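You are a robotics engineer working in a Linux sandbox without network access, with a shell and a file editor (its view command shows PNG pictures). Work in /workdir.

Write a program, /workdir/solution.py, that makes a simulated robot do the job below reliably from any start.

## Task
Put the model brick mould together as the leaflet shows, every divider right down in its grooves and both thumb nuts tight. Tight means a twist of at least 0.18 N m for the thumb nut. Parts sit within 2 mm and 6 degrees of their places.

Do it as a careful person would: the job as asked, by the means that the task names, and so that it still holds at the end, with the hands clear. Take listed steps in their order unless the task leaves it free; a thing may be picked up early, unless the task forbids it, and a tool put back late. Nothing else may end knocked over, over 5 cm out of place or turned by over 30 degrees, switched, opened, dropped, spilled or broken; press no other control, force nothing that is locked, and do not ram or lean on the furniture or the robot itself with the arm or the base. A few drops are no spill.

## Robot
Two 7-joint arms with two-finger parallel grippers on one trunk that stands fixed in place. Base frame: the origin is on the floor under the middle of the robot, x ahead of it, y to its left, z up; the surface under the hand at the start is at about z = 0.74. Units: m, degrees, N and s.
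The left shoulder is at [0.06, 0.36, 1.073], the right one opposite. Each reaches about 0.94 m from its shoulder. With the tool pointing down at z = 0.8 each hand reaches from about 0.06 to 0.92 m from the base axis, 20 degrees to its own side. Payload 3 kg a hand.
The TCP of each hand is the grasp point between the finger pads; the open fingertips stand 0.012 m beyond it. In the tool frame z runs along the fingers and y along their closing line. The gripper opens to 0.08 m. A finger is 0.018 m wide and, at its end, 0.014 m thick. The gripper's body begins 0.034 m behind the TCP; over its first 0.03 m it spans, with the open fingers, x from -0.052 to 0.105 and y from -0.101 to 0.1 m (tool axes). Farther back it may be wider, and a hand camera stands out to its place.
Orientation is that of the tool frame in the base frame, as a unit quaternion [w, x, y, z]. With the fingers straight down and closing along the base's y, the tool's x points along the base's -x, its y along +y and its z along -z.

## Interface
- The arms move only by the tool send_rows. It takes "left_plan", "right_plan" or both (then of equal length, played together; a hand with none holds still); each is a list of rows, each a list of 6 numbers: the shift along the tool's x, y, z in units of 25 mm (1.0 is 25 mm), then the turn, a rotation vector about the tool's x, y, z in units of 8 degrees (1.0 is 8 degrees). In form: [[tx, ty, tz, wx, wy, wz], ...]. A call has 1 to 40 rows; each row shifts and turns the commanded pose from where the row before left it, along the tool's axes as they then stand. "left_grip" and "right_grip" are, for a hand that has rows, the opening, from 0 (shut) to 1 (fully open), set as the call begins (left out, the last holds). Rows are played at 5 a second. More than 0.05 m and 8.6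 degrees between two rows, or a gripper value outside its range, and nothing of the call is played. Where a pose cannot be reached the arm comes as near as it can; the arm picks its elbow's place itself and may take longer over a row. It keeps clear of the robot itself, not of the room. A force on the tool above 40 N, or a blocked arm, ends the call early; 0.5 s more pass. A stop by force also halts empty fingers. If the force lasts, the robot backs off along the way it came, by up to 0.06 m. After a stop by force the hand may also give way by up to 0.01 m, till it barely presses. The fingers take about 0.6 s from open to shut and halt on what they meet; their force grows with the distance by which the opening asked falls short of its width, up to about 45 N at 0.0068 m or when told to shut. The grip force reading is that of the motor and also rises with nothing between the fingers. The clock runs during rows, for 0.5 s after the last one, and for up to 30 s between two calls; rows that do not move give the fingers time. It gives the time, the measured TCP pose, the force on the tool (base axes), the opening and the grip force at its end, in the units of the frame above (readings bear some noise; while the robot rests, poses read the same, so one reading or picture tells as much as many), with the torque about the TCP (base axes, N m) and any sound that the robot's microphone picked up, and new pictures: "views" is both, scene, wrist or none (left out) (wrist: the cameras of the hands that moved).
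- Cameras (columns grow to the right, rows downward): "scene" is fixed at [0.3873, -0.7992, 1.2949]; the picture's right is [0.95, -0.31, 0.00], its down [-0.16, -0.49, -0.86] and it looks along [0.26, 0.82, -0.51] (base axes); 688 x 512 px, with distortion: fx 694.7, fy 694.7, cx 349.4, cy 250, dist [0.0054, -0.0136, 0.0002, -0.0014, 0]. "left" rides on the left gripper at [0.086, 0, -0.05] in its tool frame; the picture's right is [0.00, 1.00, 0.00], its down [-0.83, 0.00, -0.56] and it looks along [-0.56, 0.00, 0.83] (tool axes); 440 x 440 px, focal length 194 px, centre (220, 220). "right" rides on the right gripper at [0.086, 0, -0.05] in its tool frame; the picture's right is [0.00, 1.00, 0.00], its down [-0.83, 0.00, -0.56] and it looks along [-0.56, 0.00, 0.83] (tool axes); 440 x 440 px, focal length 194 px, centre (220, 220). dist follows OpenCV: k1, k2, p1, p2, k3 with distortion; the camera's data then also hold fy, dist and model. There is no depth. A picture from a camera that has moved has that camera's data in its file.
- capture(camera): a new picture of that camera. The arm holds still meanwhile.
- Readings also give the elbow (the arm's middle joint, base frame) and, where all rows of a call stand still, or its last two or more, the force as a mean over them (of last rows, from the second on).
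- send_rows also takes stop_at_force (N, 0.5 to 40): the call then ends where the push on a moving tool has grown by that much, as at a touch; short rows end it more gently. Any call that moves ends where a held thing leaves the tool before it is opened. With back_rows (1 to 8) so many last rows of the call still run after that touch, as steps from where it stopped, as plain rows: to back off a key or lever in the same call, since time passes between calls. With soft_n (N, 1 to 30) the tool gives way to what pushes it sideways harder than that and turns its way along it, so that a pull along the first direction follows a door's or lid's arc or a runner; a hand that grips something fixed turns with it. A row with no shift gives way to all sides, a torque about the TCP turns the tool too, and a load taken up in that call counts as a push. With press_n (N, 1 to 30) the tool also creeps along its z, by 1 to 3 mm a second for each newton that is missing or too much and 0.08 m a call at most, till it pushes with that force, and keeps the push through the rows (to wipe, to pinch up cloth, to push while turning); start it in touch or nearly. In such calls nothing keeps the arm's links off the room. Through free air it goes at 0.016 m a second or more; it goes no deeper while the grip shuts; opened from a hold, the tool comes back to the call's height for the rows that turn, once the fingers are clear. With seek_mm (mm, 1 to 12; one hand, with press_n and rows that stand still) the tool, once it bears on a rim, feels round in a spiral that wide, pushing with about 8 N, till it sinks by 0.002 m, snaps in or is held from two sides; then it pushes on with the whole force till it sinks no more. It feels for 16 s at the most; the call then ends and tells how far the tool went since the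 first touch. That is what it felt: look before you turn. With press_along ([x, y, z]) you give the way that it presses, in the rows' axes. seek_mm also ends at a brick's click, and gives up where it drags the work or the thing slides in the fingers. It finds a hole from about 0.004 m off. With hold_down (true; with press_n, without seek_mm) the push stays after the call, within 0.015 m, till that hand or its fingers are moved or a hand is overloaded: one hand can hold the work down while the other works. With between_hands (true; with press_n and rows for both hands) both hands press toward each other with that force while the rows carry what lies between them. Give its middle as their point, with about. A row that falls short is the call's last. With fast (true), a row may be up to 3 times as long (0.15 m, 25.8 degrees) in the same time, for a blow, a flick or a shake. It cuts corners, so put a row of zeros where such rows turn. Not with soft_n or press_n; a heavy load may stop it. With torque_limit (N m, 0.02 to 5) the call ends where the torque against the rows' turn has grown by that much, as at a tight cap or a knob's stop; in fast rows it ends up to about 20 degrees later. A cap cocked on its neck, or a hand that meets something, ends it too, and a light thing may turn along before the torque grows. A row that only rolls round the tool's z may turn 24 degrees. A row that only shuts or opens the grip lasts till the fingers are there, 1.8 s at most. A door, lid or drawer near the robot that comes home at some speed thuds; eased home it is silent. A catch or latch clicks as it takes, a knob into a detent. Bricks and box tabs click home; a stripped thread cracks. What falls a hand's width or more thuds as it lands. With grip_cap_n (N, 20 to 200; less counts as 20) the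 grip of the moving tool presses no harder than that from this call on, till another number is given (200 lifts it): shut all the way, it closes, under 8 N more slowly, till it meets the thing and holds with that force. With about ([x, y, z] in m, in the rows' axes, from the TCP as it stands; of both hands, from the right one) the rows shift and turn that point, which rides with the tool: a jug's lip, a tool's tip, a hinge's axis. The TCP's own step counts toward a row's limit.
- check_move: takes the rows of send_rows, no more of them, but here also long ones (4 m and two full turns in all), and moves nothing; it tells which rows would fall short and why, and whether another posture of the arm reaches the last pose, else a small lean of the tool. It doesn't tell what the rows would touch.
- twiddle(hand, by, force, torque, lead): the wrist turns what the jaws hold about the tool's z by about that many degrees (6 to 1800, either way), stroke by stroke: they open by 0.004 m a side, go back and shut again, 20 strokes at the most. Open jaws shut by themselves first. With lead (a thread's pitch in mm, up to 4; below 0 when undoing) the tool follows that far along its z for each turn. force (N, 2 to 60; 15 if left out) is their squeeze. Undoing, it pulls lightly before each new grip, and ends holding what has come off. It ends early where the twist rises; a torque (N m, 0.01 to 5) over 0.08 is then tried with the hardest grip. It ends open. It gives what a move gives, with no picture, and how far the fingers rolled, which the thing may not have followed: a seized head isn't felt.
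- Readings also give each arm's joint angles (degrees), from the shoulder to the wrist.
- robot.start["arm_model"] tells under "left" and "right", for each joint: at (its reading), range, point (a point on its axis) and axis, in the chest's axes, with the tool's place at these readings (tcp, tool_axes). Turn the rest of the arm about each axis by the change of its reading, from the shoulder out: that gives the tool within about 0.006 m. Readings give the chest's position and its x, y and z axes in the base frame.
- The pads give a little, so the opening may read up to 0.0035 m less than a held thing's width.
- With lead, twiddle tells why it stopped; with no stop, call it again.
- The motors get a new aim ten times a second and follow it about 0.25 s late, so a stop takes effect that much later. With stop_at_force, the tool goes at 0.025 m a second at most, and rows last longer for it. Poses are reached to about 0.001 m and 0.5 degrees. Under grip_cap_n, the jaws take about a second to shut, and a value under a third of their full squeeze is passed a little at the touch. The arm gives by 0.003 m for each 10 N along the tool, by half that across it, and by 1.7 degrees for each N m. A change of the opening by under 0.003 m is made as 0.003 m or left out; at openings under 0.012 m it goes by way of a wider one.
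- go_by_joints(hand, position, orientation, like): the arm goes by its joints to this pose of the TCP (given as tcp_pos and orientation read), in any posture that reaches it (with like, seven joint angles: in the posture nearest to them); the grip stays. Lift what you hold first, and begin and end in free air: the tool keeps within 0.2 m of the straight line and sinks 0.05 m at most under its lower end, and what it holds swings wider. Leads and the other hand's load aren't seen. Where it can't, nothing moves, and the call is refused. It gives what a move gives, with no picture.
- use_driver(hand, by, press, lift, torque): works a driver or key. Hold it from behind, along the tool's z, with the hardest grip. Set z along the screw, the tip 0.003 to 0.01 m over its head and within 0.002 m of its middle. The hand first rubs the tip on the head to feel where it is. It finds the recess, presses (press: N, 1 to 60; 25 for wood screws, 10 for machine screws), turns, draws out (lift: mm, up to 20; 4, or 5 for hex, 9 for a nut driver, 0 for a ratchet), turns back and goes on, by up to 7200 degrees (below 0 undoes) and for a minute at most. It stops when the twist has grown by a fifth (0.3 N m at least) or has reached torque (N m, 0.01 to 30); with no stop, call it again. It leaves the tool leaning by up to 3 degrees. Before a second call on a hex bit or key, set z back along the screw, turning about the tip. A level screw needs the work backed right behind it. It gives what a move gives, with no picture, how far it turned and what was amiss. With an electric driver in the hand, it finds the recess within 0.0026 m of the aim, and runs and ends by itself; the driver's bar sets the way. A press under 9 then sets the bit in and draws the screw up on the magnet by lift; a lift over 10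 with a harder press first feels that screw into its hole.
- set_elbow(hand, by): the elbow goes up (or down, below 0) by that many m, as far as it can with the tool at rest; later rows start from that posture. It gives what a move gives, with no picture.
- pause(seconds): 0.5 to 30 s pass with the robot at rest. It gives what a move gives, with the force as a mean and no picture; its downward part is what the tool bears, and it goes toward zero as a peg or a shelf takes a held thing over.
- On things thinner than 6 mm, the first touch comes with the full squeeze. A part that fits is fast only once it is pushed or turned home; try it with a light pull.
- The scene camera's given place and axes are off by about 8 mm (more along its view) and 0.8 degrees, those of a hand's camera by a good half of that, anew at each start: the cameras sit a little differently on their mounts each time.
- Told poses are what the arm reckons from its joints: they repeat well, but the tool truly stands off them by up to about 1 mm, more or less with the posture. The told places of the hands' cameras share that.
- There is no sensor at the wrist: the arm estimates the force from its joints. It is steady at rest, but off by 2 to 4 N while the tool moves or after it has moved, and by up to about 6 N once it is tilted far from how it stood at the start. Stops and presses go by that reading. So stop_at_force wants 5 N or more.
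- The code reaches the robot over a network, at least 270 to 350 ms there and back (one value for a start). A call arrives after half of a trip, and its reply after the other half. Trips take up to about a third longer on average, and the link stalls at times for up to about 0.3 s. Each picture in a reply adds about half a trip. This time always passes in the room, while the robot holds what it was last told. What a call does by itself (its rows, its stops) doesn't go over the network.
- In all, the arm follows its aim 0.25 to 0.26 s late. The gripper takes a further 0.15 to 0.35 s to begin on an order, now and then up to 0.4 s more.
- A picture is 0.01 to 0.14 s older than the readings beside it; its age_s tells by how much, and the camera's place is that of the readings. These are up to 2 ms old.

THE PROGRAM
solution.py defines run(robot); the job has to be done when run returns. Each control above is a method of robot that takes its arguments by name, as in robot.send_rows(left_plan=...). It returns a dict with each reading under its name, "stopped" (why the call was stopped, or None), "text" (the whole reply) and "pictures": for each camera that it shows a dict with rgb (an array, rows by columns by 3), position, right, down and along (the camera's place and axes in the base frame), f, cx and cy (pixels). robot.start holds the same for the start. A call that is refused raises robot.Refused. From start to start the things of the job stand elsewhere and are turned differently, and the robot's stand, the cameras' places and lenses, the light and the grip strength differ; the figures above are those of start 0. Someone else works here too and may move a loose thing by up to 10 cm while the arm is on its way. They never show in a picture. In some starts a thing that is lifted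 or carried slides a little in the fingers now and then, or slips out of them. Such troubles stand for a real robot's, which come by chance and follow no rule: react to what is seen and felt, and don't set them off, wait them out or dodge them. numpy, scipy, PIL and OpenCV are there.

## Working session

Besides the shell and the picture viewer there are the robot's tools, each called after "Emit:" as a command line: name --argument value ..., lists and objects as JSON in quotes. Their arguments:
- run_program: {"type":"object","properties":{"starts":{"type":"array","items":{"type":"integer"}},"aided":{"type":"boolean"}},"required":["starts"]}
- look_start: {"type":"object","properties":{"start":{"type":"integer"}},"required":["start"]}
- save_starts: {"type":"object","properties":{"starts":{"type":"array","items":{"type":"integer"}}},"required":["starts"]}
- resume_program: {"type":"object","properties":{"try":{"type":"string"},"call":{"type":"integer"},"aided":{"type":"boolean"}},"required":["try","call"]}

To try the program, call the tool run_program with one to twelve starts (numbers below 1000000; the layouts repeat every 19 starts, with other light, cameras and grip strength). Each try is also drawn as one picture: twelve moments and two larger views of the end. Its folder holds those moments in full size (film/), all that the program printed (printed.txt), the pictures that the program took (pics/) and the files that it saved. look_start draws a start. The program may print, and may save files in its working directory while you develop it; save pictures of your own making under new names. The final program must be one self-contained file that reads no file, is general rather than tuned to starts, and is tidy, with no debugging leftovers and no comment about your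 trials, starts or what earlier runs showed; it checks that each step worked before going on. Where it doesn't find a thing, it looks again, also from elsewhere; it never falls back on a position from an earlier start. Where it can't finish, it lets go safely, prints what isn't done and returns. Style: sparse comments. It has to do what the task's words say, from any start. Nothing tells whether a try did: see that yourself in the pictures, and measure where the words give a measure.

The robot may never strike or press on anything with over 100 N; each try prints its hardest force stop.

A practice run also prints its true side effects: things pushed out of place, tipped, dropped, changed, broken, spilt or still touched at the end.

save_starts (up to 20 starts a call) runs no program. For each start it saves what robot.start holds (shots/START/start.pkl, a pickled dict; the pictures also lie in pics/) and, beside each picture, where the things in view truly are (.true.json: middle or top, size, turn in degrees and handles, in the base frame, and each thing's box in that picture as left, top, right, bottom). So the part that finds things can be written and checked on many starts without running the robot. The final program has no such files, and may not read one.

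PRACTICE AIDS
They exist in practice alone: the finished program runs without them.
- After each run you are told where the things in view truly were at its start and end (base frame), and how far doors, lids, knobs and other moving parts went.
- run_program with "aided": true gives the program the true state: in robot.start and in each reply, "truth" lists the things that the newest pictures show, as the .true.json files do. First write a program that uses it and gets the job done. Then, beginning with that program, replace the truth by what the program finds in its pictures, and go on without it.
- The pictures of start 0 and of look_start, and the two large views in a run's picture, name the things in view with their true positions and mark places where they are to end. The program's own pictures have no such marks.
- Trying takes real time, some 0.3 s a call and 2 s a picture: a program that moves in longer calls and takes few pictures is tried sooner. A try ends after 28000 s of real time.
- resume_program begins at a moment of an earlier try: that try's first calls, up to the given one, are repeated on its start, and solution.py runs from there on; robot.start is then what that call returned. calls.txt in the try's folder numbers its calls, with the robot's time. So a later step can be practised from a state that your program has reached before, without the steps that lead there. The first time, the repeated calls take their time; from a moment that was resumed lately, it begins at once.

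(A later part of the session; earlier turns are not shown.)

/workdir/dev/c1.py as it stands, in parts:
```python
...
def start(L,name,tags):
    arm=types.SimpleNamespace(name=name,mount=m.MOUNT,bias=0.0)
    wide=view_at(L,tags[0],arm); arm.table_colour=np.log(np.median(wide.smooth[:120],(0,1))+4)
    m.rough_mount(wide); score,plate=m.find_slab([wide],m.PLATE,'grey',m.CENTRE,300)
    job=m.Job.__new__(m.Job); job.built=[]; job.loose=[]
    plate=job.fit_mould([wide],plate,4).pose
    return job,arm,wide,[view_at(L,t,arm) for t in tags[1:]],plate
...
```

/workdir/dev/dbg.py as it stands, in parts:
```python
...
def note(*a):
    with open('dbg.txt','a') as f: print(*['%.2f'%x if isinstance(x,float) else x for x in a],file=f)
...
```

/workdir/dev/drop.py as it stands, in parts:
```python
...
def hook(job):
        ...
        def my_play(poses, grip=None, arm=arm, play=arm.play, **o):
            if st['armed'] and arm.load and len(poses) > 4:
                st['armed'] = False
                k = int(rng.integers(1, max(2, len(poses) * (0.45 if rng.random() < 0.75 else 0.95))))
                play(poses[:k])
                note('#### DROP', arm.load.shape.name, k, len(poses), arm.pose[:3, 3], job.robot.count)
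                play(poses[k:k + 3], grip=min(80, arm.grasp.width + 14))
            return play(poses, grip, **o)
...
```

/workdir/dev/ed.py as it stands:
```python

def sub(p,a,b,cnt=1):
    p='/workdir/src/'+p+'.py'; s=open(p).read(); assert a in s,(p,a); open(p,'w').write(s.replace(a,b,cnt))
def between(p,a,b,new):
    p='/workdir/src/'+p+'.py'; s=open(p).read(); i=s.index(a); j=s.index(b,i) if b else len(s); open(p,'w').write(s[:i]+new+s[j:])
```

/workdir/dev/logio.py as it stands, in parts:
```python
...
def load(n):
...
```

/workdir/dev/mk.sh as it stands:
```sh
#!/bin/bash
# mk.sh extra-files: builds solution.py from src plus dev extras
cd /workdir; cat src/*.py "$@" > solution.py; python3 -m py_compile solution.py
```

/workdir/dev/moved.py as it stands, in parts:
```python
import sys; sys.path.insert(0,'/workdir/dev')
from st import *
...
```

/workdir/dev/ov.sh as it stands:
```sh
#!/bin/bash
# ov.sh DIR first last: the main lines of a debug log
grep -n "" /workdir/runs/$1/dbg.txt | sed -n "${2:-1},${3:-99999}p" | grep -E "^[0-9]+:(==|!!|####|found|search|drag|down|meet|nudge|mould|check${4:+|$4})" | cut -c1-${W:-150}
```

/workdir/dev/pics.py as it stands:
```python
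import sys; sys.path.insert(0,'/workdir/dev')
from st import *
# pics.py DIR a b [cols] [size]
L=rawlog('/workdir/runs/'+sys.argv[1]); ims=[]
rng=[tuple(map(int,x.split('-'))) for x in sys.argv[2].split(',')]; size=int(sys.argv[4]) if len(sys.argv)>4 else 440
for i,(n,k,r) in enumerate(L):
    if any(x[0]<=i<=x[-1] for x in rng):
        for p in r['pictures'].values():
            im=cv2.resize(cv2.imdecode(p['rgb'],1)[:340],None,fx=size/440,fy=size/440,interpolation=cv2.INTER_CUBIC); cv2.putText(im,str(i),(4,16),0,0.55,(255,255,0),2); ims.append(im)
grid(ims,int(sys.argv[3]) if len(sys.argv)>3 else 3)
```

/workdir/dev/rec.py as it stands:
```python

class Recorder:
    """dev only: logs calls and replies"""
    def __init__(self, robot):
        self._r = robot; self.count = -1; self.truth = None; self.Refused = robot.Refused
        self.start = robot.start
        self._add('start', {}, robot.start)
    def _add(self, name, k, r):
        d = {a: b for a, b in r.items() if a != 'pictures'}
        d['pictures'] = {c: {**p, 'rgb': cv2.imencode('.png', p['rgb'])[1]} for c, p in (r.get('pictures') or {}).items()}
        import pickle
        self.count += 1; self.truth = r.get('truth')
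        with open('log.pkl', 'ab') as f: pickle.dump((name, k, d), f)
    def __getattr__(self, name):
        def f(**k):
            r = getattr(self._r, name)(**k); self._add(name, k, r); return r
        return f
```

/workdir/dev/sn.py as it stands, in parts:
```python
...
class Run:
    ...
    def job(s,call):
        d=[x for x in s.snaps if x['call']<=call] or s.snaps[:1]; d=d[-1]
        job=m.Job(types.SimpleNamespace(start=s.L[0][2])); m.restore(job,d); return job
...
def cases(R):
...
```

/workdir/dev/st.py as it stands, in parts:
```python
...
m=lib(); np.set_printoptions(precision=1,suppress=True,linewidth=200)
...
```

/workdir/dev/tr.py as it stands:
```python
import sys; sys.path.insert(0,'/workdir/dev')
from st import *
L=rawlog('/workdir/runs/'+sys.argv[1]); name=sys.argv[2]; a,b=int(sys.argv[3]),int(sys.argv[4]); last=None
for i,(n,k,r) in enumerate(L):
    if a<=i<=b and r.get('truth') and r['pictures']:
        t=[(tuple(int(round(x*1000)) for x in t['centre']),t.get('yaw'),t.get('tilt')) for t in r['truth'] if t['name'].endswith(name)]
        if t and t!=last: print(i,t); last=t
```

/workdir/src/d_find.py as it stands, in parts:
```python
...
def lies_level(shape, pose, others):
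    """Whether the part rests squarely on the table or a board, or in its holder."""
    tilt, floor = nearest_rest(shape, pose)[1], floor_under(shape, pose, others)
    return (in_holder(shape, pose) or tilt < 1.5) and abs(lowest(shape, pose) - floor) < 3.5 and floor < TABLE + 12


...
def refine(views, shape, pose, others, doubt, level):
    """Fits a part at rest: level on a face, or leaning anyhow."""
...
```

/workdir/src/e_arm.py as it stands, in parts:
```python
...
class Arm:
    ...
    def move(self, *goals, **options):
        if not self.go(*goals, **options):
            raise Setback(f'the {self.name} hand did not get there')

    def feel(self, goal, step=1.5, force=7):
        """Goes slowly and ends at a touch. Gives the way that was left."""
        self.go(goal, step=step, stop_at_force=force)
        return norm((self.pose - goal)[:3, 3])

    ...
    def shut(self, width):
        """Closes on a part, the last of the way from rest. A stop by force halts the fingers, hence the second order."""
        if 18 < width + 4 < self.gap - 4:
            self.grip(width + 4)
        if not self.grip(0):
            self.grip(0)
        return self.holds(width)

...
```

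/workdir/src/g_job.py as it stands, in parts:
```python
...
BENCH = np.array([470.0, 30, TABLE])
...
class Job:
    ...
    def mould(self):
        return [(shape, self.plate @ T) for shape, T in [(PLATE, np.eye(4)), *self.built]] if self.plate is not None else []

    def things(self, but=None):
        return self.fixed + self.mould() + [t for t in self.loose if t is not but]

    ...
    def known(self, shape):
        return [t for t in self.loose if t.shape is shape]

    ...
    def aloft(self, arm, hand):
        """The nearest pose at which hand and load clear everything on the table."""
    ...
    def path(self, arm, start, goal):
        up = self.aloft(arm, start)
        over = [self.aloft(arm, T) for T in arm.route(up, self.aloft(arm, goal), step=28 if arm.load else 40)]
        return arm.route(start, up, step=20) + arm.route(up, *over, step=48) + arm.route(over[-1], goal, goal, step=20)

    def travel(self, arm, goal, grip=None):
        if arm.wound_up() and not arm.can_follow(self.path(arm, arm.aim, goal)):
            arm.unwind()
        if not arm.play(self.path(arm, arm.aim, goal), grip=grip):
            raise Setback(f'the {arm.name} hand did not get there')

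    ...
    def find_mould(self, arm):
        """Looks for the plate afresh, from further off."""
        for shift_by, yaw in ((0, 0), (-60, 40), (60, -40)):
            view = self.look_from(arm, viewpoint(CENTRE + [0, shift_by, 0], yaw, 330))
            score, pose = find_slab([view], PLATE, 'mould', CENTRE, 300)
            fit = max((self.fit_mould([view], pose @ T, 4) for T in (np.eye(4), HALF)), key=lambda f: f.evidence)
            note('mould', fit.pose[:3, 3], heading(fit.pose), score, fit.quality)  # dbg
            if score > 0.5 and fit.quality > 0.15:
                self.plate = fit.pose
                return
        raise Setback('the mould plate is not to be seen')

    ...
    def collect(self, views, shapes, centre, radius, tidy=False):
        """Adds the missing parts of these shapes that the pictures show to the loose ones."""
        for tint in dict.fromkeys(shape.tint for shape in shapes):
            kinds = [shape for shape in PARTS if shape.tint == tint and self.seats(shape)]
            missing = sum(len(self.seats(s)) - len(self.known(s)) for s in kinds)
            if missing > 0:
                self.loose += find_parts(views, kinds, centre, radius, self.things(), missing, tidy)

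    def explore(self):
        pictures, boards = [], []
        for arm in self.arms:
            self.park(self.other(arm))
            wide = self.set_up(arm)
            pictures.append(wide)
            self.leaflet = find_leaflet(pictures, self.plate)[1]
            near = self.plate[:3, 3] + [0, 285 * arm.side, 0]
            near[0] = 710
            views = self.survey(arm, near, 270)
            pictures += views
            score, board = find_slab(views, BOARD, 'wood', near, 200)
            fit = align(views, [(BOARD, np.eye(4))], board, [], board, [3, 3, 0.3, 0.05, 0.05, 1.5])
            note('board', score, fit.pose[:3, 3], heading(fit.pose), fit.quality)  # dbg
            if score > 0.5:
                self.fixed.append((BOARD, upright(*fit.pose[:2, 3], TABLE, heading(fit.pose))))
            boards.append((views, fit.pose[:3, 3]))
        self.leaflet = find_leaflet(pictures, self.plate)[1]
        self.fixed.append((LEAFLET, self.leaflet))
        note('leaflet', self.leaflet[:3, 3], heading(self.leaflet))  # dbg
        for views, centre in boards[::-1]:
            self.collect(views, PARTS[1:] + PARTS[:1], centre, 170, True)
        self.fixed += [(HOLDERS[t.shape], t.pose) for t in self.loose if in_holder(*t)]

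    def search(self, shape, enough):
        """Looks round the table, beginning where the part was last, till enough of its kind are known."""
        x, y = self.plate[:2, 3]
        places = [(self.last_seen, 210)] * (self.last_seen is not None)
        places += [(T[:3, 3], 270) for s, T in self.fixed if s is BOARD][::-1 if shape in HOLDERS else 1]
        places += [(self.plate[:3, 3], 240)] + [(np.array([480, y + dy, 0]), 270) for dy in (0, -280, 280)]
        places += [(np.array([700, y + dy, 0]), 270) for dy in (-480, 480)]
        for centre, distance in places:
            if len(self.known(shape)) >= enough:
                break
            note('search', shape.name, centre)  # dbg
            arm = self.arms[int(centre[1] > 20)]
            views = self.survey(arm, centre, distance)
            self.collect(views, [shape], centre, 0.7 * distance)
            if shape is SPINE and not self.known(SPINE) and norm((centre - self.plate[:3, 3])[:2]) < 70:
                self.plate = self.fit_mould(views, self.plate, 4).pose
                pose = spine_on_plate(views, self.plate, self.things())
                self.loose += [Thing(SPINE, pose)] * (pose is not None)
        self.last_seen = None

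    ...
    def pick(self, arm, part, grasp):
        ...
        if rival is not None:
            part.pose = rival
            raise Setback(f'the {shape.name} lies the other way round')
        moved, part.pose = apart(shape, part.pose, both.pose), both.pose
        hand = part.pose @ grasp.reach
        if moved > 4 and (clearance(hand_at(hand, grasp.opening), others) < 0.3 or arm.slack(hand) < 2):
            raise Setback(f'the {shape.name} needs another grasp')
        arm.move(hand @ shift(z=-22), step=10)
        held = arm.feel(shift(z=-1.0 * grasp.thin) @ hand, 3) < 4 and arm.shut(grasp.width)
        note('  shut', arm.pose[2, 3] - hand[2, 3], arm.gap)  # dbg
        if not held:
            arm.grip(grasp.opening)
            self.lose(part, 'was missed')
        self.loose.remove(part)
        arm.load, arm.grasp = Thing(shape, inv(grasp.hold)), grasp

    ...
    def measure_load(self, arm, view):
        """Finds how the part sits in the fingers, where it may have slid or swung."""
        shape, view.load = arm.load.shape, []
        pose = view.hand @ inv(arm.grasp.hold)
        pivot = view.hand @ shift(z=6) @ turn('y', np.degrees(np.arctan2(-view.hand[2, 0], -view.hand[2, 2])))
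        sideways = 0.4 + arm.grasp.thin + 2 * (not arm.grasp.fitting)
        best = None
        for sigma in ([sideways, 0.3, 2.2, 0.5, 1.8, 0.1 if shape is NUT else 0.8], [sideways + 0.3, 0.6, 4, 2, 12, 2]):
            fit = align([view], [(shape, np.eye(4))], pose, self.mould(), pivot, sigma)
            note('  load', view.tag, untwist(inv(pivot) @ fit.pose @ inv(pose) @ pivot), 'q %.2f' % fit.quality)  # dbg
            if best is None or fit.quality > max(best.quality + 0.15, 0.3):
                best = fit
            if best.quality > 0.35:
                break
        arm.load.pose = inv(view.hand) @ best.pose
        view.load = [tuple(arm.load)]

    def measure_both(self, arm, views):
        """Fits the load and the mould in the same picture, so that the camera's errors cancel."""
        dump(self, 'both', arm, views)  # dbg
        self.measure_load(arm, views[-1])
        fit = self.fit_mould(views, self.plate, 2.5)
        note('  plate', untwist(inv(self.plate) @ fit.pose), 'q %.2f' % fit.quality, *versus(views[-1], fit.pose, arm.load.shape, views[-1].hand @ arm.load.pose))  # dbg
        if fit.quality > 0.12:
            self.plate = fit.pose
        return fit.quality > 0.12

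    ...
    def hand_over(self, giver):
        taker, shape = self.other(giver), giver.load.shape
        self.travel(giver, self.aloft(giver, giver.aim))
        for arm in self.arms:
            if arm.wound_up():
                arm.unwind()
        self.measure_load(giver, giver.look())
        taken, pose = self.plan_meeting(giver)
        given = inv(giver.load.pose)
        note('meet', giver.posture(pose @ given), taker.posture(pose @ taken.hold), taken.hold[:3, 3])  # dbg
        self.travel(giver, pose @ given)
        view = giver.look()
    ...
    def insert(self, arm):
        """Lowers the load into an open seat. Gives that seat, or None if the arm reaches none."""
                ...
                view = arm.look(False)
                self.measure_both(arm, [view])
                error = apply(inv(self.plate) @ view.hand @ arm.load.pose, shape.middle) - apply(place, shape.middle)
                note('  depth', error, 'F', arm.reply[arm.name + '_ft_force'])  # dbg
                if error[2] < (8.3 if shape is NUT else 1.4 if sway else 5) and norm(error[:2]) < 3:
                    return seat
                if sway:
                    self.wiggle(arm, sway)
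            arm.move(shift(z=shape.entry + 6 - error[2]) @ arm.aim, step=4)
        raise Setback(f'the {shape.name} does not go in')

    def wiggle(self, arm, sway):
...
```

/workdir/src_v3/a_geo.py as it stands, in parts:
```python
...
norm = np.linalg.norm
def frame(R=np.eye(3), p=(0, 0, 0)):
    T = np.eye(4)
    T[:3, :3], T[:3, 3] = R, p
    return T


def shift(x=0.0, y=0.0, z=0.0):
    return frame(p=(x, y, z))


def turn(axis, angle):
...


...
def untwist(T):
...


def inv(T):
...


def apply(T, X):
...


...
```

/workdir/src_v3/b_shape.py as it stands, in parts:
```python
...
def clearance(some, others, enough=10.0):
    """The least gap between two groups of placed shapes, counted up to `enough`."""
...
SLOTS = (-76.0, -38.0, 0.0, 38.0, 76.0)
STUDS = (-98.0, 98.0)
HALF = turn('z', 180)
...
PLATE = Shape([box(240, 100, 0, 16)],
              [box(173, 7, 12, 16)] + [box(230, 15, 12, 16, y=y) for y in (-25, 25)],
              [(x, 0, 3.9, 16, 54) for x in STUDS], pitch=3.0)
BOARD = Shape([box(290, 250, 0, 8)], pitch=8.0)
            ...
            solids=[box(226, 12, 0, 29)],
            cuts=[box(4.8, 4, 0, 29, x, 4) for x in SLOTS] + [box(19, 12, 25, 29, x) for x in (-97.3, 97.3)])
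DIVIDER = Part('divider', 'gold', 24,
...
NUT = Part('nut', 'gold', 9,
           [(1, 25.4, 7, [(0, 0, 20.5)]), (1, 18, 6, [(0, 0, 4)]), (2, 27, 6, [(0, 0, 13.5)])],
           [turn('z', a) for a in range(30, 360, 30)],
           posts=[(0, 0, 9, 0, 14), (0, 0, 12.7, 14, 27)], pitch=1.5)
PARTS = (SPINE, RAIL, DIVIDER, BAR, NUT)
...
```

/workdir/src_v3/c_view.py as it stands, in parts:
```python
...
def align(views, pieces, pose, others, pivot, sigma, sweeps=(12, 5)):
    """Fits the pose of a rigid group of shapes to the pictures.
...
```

```bash
cd /workdir; python3 dev/tr.py 014_start49 spine 0 62; sed -n 21,36p runs/014_start49/dbg.txt | cut -c1-170; grep -n "needs another\|bar is not where" -B3 runs/01[124]_*/dbg.txt | cut -c1-200
```

```text
0 [((847, 396, 764), -93.0, 0)]
46 [((844, 397, 765), -93.0, 10)]
60 [((725, 127, 827), -92.0, 0)]
62 [((726, 103, 777), -92.0, 1)]
== spine left direct 73.00
pick spine left 36 True q 0.86 [-1.5 -0.7  0.4 -0.5  0.  -0.2] hand [847.  394.7 775.7 -92.9   0.2  -0. ] open 20 [ 0.  0. 26.]
  near q 0.92 0.89 [-0.3  0.  -0.1  0.3  0.  -0. ] [-0.4 -0.1  0.4 -0.1 -0.  -0. ]
  ways 73 0 [9]
  shut -0.24 3.80
#### DROP spine 2 16 [846.4 396.6 823.5] 43
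!! the spine slipped out of the fingers
search spine [824.6 348.5 837.8]
  ways [(93, 1, 0), (26, 179, 0)]
found spine [842.3 396.5 764. ] 1 top 995 q 0.60
== spine left direct 115.80
pick spine left 52 True q 0.86 [ 1.2  0.4  0.4  0.9 -0.   0. ] hand [842.1 396.5 775.5 -93.    0.8  -0. ] open 20 [ 0.  0. 26.]
  near q 0.92 0.90 [-0.2  0.4  0.3  0.5  0.  -0.1] [-0.1  0.3  0.1  0.6 -0.  -0. ]
  ways 61 0 [29]
  shut -0.48 3.80
  load 60 [-0.1  0.  -0.5  0.1  0.7  0.1] q 0.56
runs/011_start20/dbg.txt-18-== spine left direct 73.90
runs/011_start20/dbg.txt-19-pick spine left 36 False q 0.89 [ 0.6  2.5  3.6 11.5  0.8 -0.5] hand [832.6 259.6 776.3 -93.1   5.9   0.4] open 20 [ 0.  0. 26.]
runs/011_start20/dbg.txt-20-  near q 0.91 0.93 [ 0.9  0.1 -1.   0.5 -0.9  0. ] [ 0.5  0.3 -1.2  1.2 -0.4  0. ]
runs/011_start20/dbg.txt:21:!! the spine needs another grasp
--
runs/012_start31/dbg.txt-181-judge divider 263 [-0.3  0.2  0.2  0.4  0.4  0.7] apart 0.8 q [0.35] | plate err [-0.4 -0.3  0.9] rel err [0.9 0.1 0.4] true [74.9 -0.3 35.3]
runs/012_start31/dbg.txt-182-== bar left direct 613.00
runs/012_start31/dbg.txt-183-pick bar left 267 True q 0.23 [ 2.2  1.6 -0.3 -0.  -0.   0.2] hand [ 624.4 -118.1  760.9  -85.8    0.     0. ] open 80 [ 0.  0. 13.]
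runs/012_start31/dbg.txt:184:!! the bar is not where it was
--
runs/012_start31/dbg.txt-186-found bar [ 624.8 -118.5  752.3] 0 hull 0.85 q 0.94
runs/012_start31/dbg.txt-187-== bar left direct 624.50
runs/012_start31/dbg.txt-188-pick bar left 277 True q 0.17 [-1.9 -2.1 -0.1  0.   0.  -0.2] hand [ 624.8 -118.5  760.8  -85.8   -0.     0. ] open 80 [ 0.  0. 13.]
runs/012_start31/dbg.txt:189:!! the bar is not where it was
```

```bash
cd /workdir; grep -h "^mould" runs/01[1234]_*/dbg.txt | awk '{print $(NF-1), $NF}' | sort -k2 -n | awk '{printf "%.2f/%s ", $1,$2}'; echo; sed -n 136,157p runs/014_start49/dbg.txt | cut -c1-200; for s in 46 47 48 50 51; do echo "-- $s"; W=110 dev/ov.sh 014_start$s 21 9999 'unw' | grep -v "check\|search\|direct\|nudge\|slipped"; done
```

```text
0.75/0.15 0.76/0.15 0.78/0.18 0.77/0.25 0.74/0.26 0.75/0.26 0.83/0.26 0.74/0.27 0.77/0.27 0.72/0.28 0.77/0.28 0.72/0.29 0.74/0.29 
  load 216 [-0.5  0.1  0.3  0.1  0.2 -0.1] q 0.91
  take 219 [-0.7 -1.9 -3.8 -0.1 -0.3  0.6] q 0.86
  take 221 [-0.3  0.  -0.2 -0.   0.4 -0.1] q 0.80
  taken 11.80 [3.0, -1.8, 2.0]
check left every row is in reach
  load 231 [ 0.7  0.1 -1.8  0.1 -0.7 -0.1] q 0.66
  plate [-0.5 -0.6 -0.5  0.1  0.1  0.2] q 0.35 | plate err [ 0.4 -0.3 -0.5] rel err [0.2 0.5 1.3] true [25.2 24.8 79. ]
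  load 233 [ 0.7  0.  -1.8  0.2 -0.6 -0.1] q 0.55
  plate [ 0.3  0.2  0.5  0.   0.  -0. ] q 0.30 | plate err [ 0.7 -0.1  0. ] rel err [-0.2  0.4  0.5] true [ 0.2 24.  33. ]
  load 236 [ 0.5  0.  -1.7  0.1 -0.6 -0.1] q 0.47
  plate [-0.1 -0.3 -0.  -0.1 -0.   0.2] q 0.21 | plate err [ 0.6 -0.4 -0. ] rel err [-0.4  1.   0.8] true [ 0.3 25.  27. ]
  depth [-0.1  1.   2.1] F [-2.8, -4.2, 3.8]
  stop right 572.30 [0.4 0.3 2.4] [-2.9, -4.0, 8.4] 11.80 None press
  load 238 [ 0.4  0.  -1.6  0.1 -0.3 -0.2] q 0.52
  plate [ 0.2  0.2  0.   0.   0.  -0.1] q 0.22 | plate err [ 0.8 -0.2  0. ] rel err [-0.7  1.   0.6] true [ 0.3 25.  25. ]
  depth [-0.4  1.  -0.1] F [-2.9, -4.0, 8.4]
mould [725.8 103.6 741.4] 88.84 0.7607247 0.15
mould [725.7 103.5 741.6] 88.17 0.7509782 0.15
judge rail 250 [ 0.4 -0.2  0.1 -0.1 -0.1  0.2] apart 0.8 q [0.39] | plate err [-0.6 -0.7 -0.4] rel err [0.3 0.2 0.8] true [-0.7 25.  25. ]
  ways 84 0 [-81, 28, -28]
judge spine 255 [ -0.5   3.2   0.8 -13.3   0.4   0.1] apart 6.7 q [0.08, 0.25, -0.01] | plate err [-0.6 -0.7 -0.4] rel err [0.5 0.2 0.5] true [-1.1  3.  26. ]
nudge right [-0.5  6.5 40.6] [751.3 121.7 819.9  88.4 -34.9  -0. ]
-- 46
102:#### DROP divider 6 18 [640.5 226.  850.5] 141
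105:found divider [648.8  38.4 759.9] 0 top 311 q 0.61
136:#### DROP divider 10 18 [704.1 246.7 850.2] 200
139:found divider [716.2 196.8 742.3] 90 top 1136 q 0.76
140:== divider left stage 463.00
145:!! the divider was missed
147:found divider [716.2 196.7 742.1] 90 top 1165 q 0.76
148:== divider left stage 495.70
154:down divider [450.5  30.  742. ] 90.00 [460.2  30.  753.   -0.1  -0.1   0.4] left 7.6
155:== divider right pass 274.50
162:meet [500.   15.4 863.8  90.1  -0.1 -45.2] [500.   44.6 876.2 -89.9  -0.1 -45.2] [ 0.  0. 38.]
180:#### DROP divider 7 18 [651.8 325.3 849.9] 286
183:found divider [607.9 175.3 741.8] 90 top 902 q 0.71
184:== divider left stage 651.60
191:down divider [450.5  30.  742. ] 90.00 [469.9  30.1 753.3 -90.    0.    0.2] left 6.9
192:== divider right pass 597.00
200:meet [500.   15.6 864.   90.2  -0.1 -45.1] [500.   44.4 876.  -89.8  -0.1 -45.1] [ 0.  0. 38.]
229:== bar right stage 812.90
235:down bar [470.  30. 740.] 0.00 [469.4  29.9 754.    0.1  -0.1  -2.4] left 7.2
255:#### DROP nut 4 12 [ 657.4 -229.4  837.8] 416
258:found nut [ 666.7 -189.3  761.1] 0 top 931 q 0.68
278:== nut right stage 1162.50
284:down nut [470.  30. 740.] 0.00 [469.5  29.6 765.3  30.   -0.   -1.8] left 7.1
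-- 47
53:mould [689.8 100.7 741.6] -99.50 0.8257037 0.26
64:#### DROP rail 1 27 [ 819.1 -148.9  809.3] 103
69:found rail [ 819.5 -168.1  761.8] 0 top 4051 q 0.80
117:#### DROP divider 2 18 [718.6 394.5 835.9] 193
120:found divider [718.9 393.9 769.4] 0 top 633 q 0.59
176:#### DROP bar 12 19 [683.   92.9 825.6] 294
179:found bar [685.8 127.7 786.6] 0 top 895 q 0.55
216:== nut right stage 892.60
222:down nut [470.  30. 740.] 0.00 [470.   29.5 764.8  90.    0.   -1.9] left 6.6
227:#### DROP nut 6 17 [511.9  65.7 854.5] 376
230:found nut [534.9  83.6 753.4] 0 top 799 q 0.80
-- 48
59:#### DROP rail 4 26 [ 806.  -157.7  840.7] 94
64:found rail [ 796.  -138.6  762.2] 0 top 4084 q 0.81
86:#### DROP divider 3 17 [637.9 340.6 849.9] 142
90:found divider [625.3 236.3 759.7] 180 top 336 q 0.71
91:== divider left stage 331.70
100:found divider [490.4  86.1 741.8] 90 top 1112 q 0.78
101:== divider left pass 375.60
109:meet [500.   44.1 864.1 -89.9  -0.1 -45.1] [500.   15.9 875.9  90.    0.  -45.1] [ 0.  0. 38.]
178:#### DROP bar 1 8 [624.9 -95.3 796.2] 306
181:found bar [624.  -95.1 752. ] 0 top 1066 q 0.87
234:== nut right stage 961.90
240:down nut [470.  30. 740.] 0.00 [469.9  29.5 764.6  90.   -0.1  -1.8] left 6.9
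245:#### DROP nut 2 17 [471.   32.8 819.4] 411
248:found nut [470.8  32.3 753.2] 0 top 824 q 0.76
-- 50
62:#### DROP rail 8 27 [ 785.2 -136.6  840.9] 96
67:found rail [ 778.7 -126.9  762.8] 0 top 4322 q 0.79
98:#### DROP divider 12 17 [666.   99.2 849.8] 148
104:found nut [664.2  33.7 784.5] 169 top 811 q 0.19
105:found divider [659.8  32.6 776.7] 124 top 796 q 0.69
106:== divider right stage 379.20
112:down divider [470.   49.5 762.5] 90.00 [470.   41.6 787.   90.1   0.   16. ] left 6.7
114:== divider left pass 409.80
123:meet [498.7  47.5 869.  -81.6 -22.2 -43.2] [501.3  12.5 875.9  -8.3  43.2  22.1] [ 0.  0. 38.]
153:#### DROP divider 4 17 [724.1 330.8 850.8] 256
156:found divider [690.6 311.5 770.3] 90 top 636 q 0.70
157:== divider left stage 606.50
163:down divider [470.   49.5 762.5] 90.00 [469.9  18.7 768.  -89.6   0.2  -1.6] left 6.7
164:== divider left pass 641.90
173:meet [498.8  47.3 868.9 -81.7 -22.1 -43. ] [501.2  12.7 875.2  -8.2  43.   22. ] [ 0.  0. 38.]
214:#### DROP divider 6 17 [616.4 354.5 850.1] 354
217:found divider [616.8 343.6 749.9] 90 top 1366 q 0.75
218:== divider left stage 815.90
225:down divider [489.5  30.  742. ] 90.00 [470.1  30.3 753.7 -90.2  -0.2  -0.1] left 7.2
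226:== divider right pass 742.80
236:meet [497.9  15.3 869.1  81.7  22.1 -42.9] [502.1  44.7 880.7 -81.7 -22.1 -42.9] [ 0.  0. 38.]
267:#### DROP bar 5 19 [ 636.1 -123.5  825.3] 448
270:found bar [ 637.6 -108.7  752.3] 0 top 1027 q 0.91
294:#### DROP nut 3 13 [ 599.2 -244.9  836.6] 490
297:found nut [ 622.1 -175.1  761. ] 0 top 914 q 0.74
314:== nut right stage 1323.20
320:down nut [470.  30. 740.] 0.00 [470.1  29.5 764.4  90.   -0.   -2.1] left 6.6
-- 51
41:#### DROP rail 2 16 [ 802.  -228.7  824.7] 66
46:found rail [ 795.5 -165.5  762.8] 0 top 4119 q 0.82
71:== rail right stage 254.10
78:down rail [470.  30. 740.] 0.00 [469.8  29.8 769.3  90.   -0.2   0.6] left 8.0
85:#### DROP rail 9 28 [542.2  55.8 840.7] 131
90:found rail [561.3  62.9 754.3] 0 top 4493 q 0.75
149:#### DROP divider 3 16 [703.  470.  850.2] 235
152:found divider [679.4 456.6 756.7] 109 top 1406 q 0.56
153:== divider left stage 540.20
159:down divider [489.5  30.  742. ] 90.00 [474.1  29.9 747.8  -0.3   0.4  14.8] left 14.9
160:== divider right pass 297.60
170:meet [497.9  15.8 868.8  81.7  22.1 -42.9] [502.1  44.2 880.2 -81.8 -22.  -43. ] [ 0.  0. 38.]
188:#### DROP divider 4 16 [647.3 456.2 849. ] 310
191:found divider [646.9 381.4 756.9] 67 top 1232 q 0.62
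192:== divider left stage 693.50
198:down divider [489.5  30.  742. ] 90.00 [472.6  30.  750.4  -0.3   0.2  -0.1] left 10.6
199:== divider right pass 639.00
206:meet [500.   15.5 863.8  90.1  -0.1 -45. ] [500.   44.5 876.2 -90.   -0.  -45. ] [ 0.  0. 38.]
235:#### DROP bar 4 11 [688.6 -69.2 825.8] 386
238:found bar [698.9 -35.5 744.5] 0 top 828 q 0.77
272:#### DROP nut 4 14 [ 659.6 -196.4  837.4] 446
275:found nut [ 666.9 -169.8  761.5] 0 top 891 q 0.78
293:== nut right stage 1212.50
299:down nut [470.  30. 740.] 0.00 [469.8  29.7 764.2  60.    0.1  -2. ] left 6.6
304:#### DROP nut 5 18 [490.5  48.4 855.1] 507
307:found nut [519.7  72.9 752.9] 0 top 723 q 0.73
```

```bash
cd /workdir; cat > /tmp/e3.py <<'E'
import sys; sys.path.insert(0,'/workdir/dev')
from ed import *
sub('b_shape','STUDS = (-98.0, 98.0)','STUDS = (-97.0, 97.0)')
sub('b_shape','for x in (-97.3, 97.3)','for x in STUDS')
between('g_job',"        best = None\n        for sigma in","    def measure_both",'''        sigmas = [sideways, 0.3, 2.2, 0.5, 1.8, 0.1 if shape is NUT else 0.8], [sideways + 0.3, 0.6, 4, 2, 12, 2]
        fit = align([view], [(shape, np.eye(4))], pose, self.mould(), pivot, sigmas[0])
        note('  load', view.tag, untwist(inv(pivot) @ fit.pose @ inv(pose) @ pivot), 'q %.2f' % fit.quality)  # dbg
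        if fit.quality < 0.35:
            swung = align([view], [(shape, np.eye(4))], pose, self.mould(), pivot, sigmas[1])
            note('  swung', view.tag, untwist(inv(pivot) @ swung.pose @ inv(pose) @ pivot), 'q %.2f' % swung.quality)  # dbg
            if swung.quality > max(fit.quality + 0.15, 0.3):
                fit, arm.grasp = swung, arm.grasp._replace(hold=inv(swung.pose) @ view.hand)
        arm.load.pose = inv(view.hand) @ fit.pose
        view.load = [tuple(arm.load)]

''')
sub('g_job','''        held = arm.feel(shift(z=-1.0 * grasp.thin) @ hand, 3) < 4 and arm.shut(grasp.width)
''','''        left = arm.feel(hand @ shift(z=-4 * grasp.thin), 3)
        if grasp.thin and left < 4:
            left = arm.feel(shift(z=-1) @ hand, 0.8)
        held = left < 4 and arm.shut(grasp.width)
''')
sub('g_job','''        self.travel(giver, self.aloft(giver, giver.aim))
        for arm in self.arms:''','''        aside = frame(giver.aim[:3, :3], BENCH + [30, 270 * giver.side, 0])
        self.travel(giver, self.aloft(giver, aside))
        for arm in self.arms:''')
sub('g_job','''            arm.move(shift(z=shape.entry + 6 - error[2]) @ arm.aim, step=4)
''','''            arm.move(shift(z=shape.entry + 6 - error[2]) @ arm.aim, step=4)
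            self.find_mould(arm)
''')
sub('g_job',"if score > 0.5 and fit.quality > 0.15:","if score > 0.5 and fit.quality > 0.1:")
E
python3 /tmp/e3.py; sed -n 46,56p runs/014_start47/dbg.txt | cut -c1-170; grep -h "  plate " runs/01[24]_*/dbg.txt | grep -o "q [-0-9.]*" | awk '{print int($2*20)/20}' | sort -n | uniq -c | tr '\n' ' '
```

```text
  load 72 [-0.1 -0.1 -1.3 -0.  -0.1 -0.3] q 0.64
  plate [-0.2  0.2  0.1  0.  -0.  -0. ] q 0.33 | plate err [-0.7 -0.1  0.1] rel err [1.8 0.7 1.8] true [ -0.8 -25.6  26.9]
  depth [1.1 0.2 3. ] F [-1.0, 0.8, 0.1]
  stop right 177.60 [ 0.5  0.3 -1.4] [-5.6, -2.1, 8.6] 11.80 None press
  load 74 [-0.4 -0.  -1.1  0.   0.3 -0.2] q 0.65
  plate [-0.  -0.2 -0.   0.   0.   0. ] q 0.32 | plate err [-0.8 -0.3  0. ] rel err [ 1.3 -0.1  1.8] true [ -1.  -24.5  24.9]
  depth [0.3 0.4 1. ] F [-5.6, -2.1, 8.6]
mould [689.8 100.7 741.6] -99.50 0.8257037 0.26
judge rail 84 [-0.1  0.2  0.6 -0.1  0.2  0. ] apart 1.0 q [0.52] | plate err [-0.1 -0.2  0. ] rel err [0.7 0.7 1.3] true [ -0.8 -25.5  25. ]
  ways 95 0 [-84, 37, -28]
judge spine 88 [  0.8   2.8   0.5 -13.7   0.1  -0. ] apart 6.4 q [0.08, 0.26, -0.11] | plate err [-0.1 -0.2  0. ] rel err [ 0.4 -0.3  0.2] true [ 0.4  3.1 26. ]
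      3 0.1      14 0.15      14 0.2      39 0.25      66 0.3      68 0.35     102 0.4     142 0.45     110 0.5      38 0.55      15 0.6       4 0.65 
```

```bash
cd /workdir; cat > /tmp/e4.py <<'E'
import sys; sys.path.insert(0,'/workdir/dev')
from ed import *
sub('g_job','''    def explore(self):''','''    def confirm(self, views, centre, radius):
        """Forgets the loose parts about the centre that the pictures no longer show in their places."""
        for part in [t for t in self.loose if norm((t.middle - centre)[:2]) < radius]:
            others = self.things(part)
            quality = refine(views, *part, others, 2, lies_level(*part, others)).quality
            note('  confirm', part.shape.name, part.middle, quality)  # dbg
            if quality < 0.25:
                self.loose.remove(part)

    def explore(self):''')
sub('g_job','''            self.collect(views, [shape], centre, 0.7 * distance)
''','''            self.confirm(views, centre, 0.6 * distance)
            self.collect(views, [shape, *PARTS], centre, 0.7 * distance)
''')
E
python3 /tmp/e4.py; cat > dev/t11.py <<'E'
from sn import *
Q=[]
for d in sorted(glob.glob('/workdir/runs/014_*')):
    R=Run(d.split('/')[-1])
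    for C in cases(R):
        if C.first: continue
        m.note=lambda *a: Q.append((round(float(a[3]),2),a[1],R.name,C.tags[0],a[2]))
        C.job.confirm(C.V,C.c,C.rad/0.7*0.6)
Q.sort(key=lambda q:q[0]); print(len(Q)); 
for q in Q[:14]: print(q)
print(np.percentile([q[0] for q in Q],[10,25,50,75])*100)
E
cd dev; python3 t11.py; cd ..; python3 dev/pics.py 013_start41 2697-2702 3 440
```

```text
16
(-0.19, 'divider', '014_start49', 409, array([709.6, 463.1, 769.1]))
(0.17, 'divider', '014_start49', 525, array([644.3, 466.7, 769.2]))
(0.2, 'divider', '014_start49', 278, array([638. , 345.6, 769.2]))
(0.2, 'divider', '014_start49', 538, array([644.3, 466.7, 769.2]))
(0.31, 'divider', '014_start49', 508, array([644.3, 466.7, 769.2]))
(0.57, 'divider', '014_start51', 238, array([639.1, 478.3, 769.2]))
(0.59, 'divider', '014_start49', 46, array([771.7, 398.8, 769.1]))
(0.63, 'divider', '014_start49', 46, array([703.1, 342.2, 769.2]))
(0.64, 'divider', '014_start48', 147, array([573.7, 348.9, 769.6]))
(0.66, 'divider', '014_start47', 196, array([655.6, 456.8, 769.5]))
(0.67, 'nut', '014_start49', 749, array([ 711.6, -263.3,  761.2]))
(0.75, 'nut', '014_start49', 136, array([ 711.6, -263.3,  761.2]))
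(0.78, 'bar', '014_start51', 73, array([ 684.1, -153.5,  752.4]))
(0.83, 'nut', '014_start51', 73, array([ 713.1, -268. ,  761.5]))
[18.5 28.2 63.5 75.8]
```

View /workdir/m1.png

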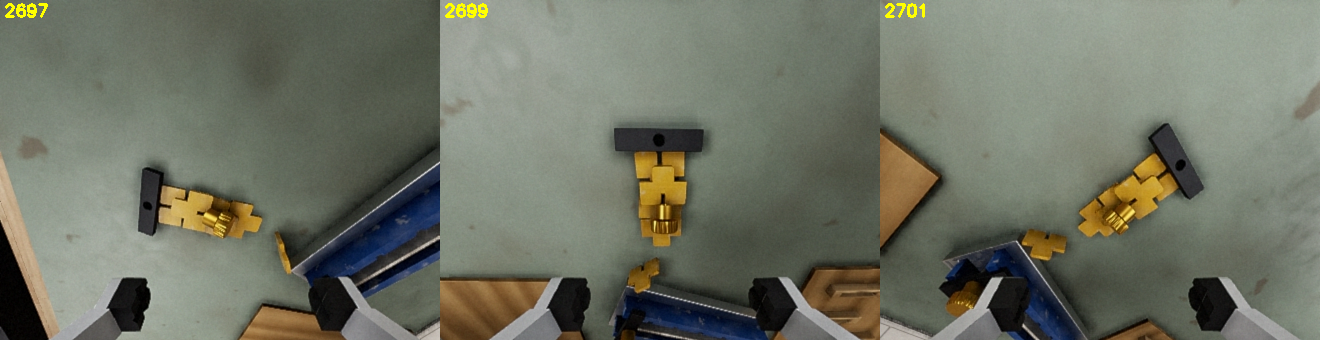

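```bash
cd /workdir; cat > dev/mover.py <<'E'

_drop_hook = hook
def hook(job):
    """dev only: spoils what is believed, as if things had been moved"""
    job = _drop_hook(job)
    rng = np.random.default_rng(int(sum(job.robot.start['right_joint angles']) * 10 + job.robot.start['left_tcp_pos'][0] * 1e4))
    done, advance, insert, st = set(), job.advance, job.insert, dict(plate=False)
    def move(about):
        a, r = rng.uniform(0, 6.28), rng.uniform(15, 100)
        return shift(r * np.cos(a), r * np.sin(a)) @ shift(*about) @ turn('z', rng.uniform(-10, 10) * (rng.random() < 0.5)) @ shift(*-about)
    def my_advance(shape):
        if len(job.todo) not in done:
            done.add(len(job.todo)); u = rng.random()
            if u < 0.25 and job.known(shape):
                part = min(job.known(shape), key=lambda t: norm(t.middle - job.plate[:3, 3]))
                for _ in range(50):
                    T = move(part.middle)
                    if clearance([(shape, shift(z=13) @ T @ part.pose)], job.things(part)) > 2 and abs(apply(T, part.middle)[1]) < 500:
                        part.pose = T @ part.pose; note('#### MOVED', shape.name, apply(T, part.middle) - part.middle); break
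            elif u < 0.45:
                st['plate'] = True
        return advance(shape)
    def my_insert(arm):
        if st['plate']:
            st['plate'] = False; old = job.plate
            job.plate = (move(old[:3, 3]) @ old) if rng.random() < 0.6 else old @ shift(rng.uniform(-60, 60))
            note('#### PLATE', untwist(inv(old) @ job.plate))
        return insert(arm)
    job.advance, job.insert = my_advance, my_insert
    return job
E
sed -i 's/^DROP_P = .*/DROP_P = dict(spine=0.8, rail=0.35, divider=0.15, bar=0.25, nut=0.4)/; s/0.45 if rng.random() < 0.75/0.45 if rng.random() < 0.5/; s/> 6:/> 7:/' dev/drop.py; dev/mk.sh dev/rec.py dev/dbg.py dev/drop.py dev/mover.py
```

```text
(no output)
```

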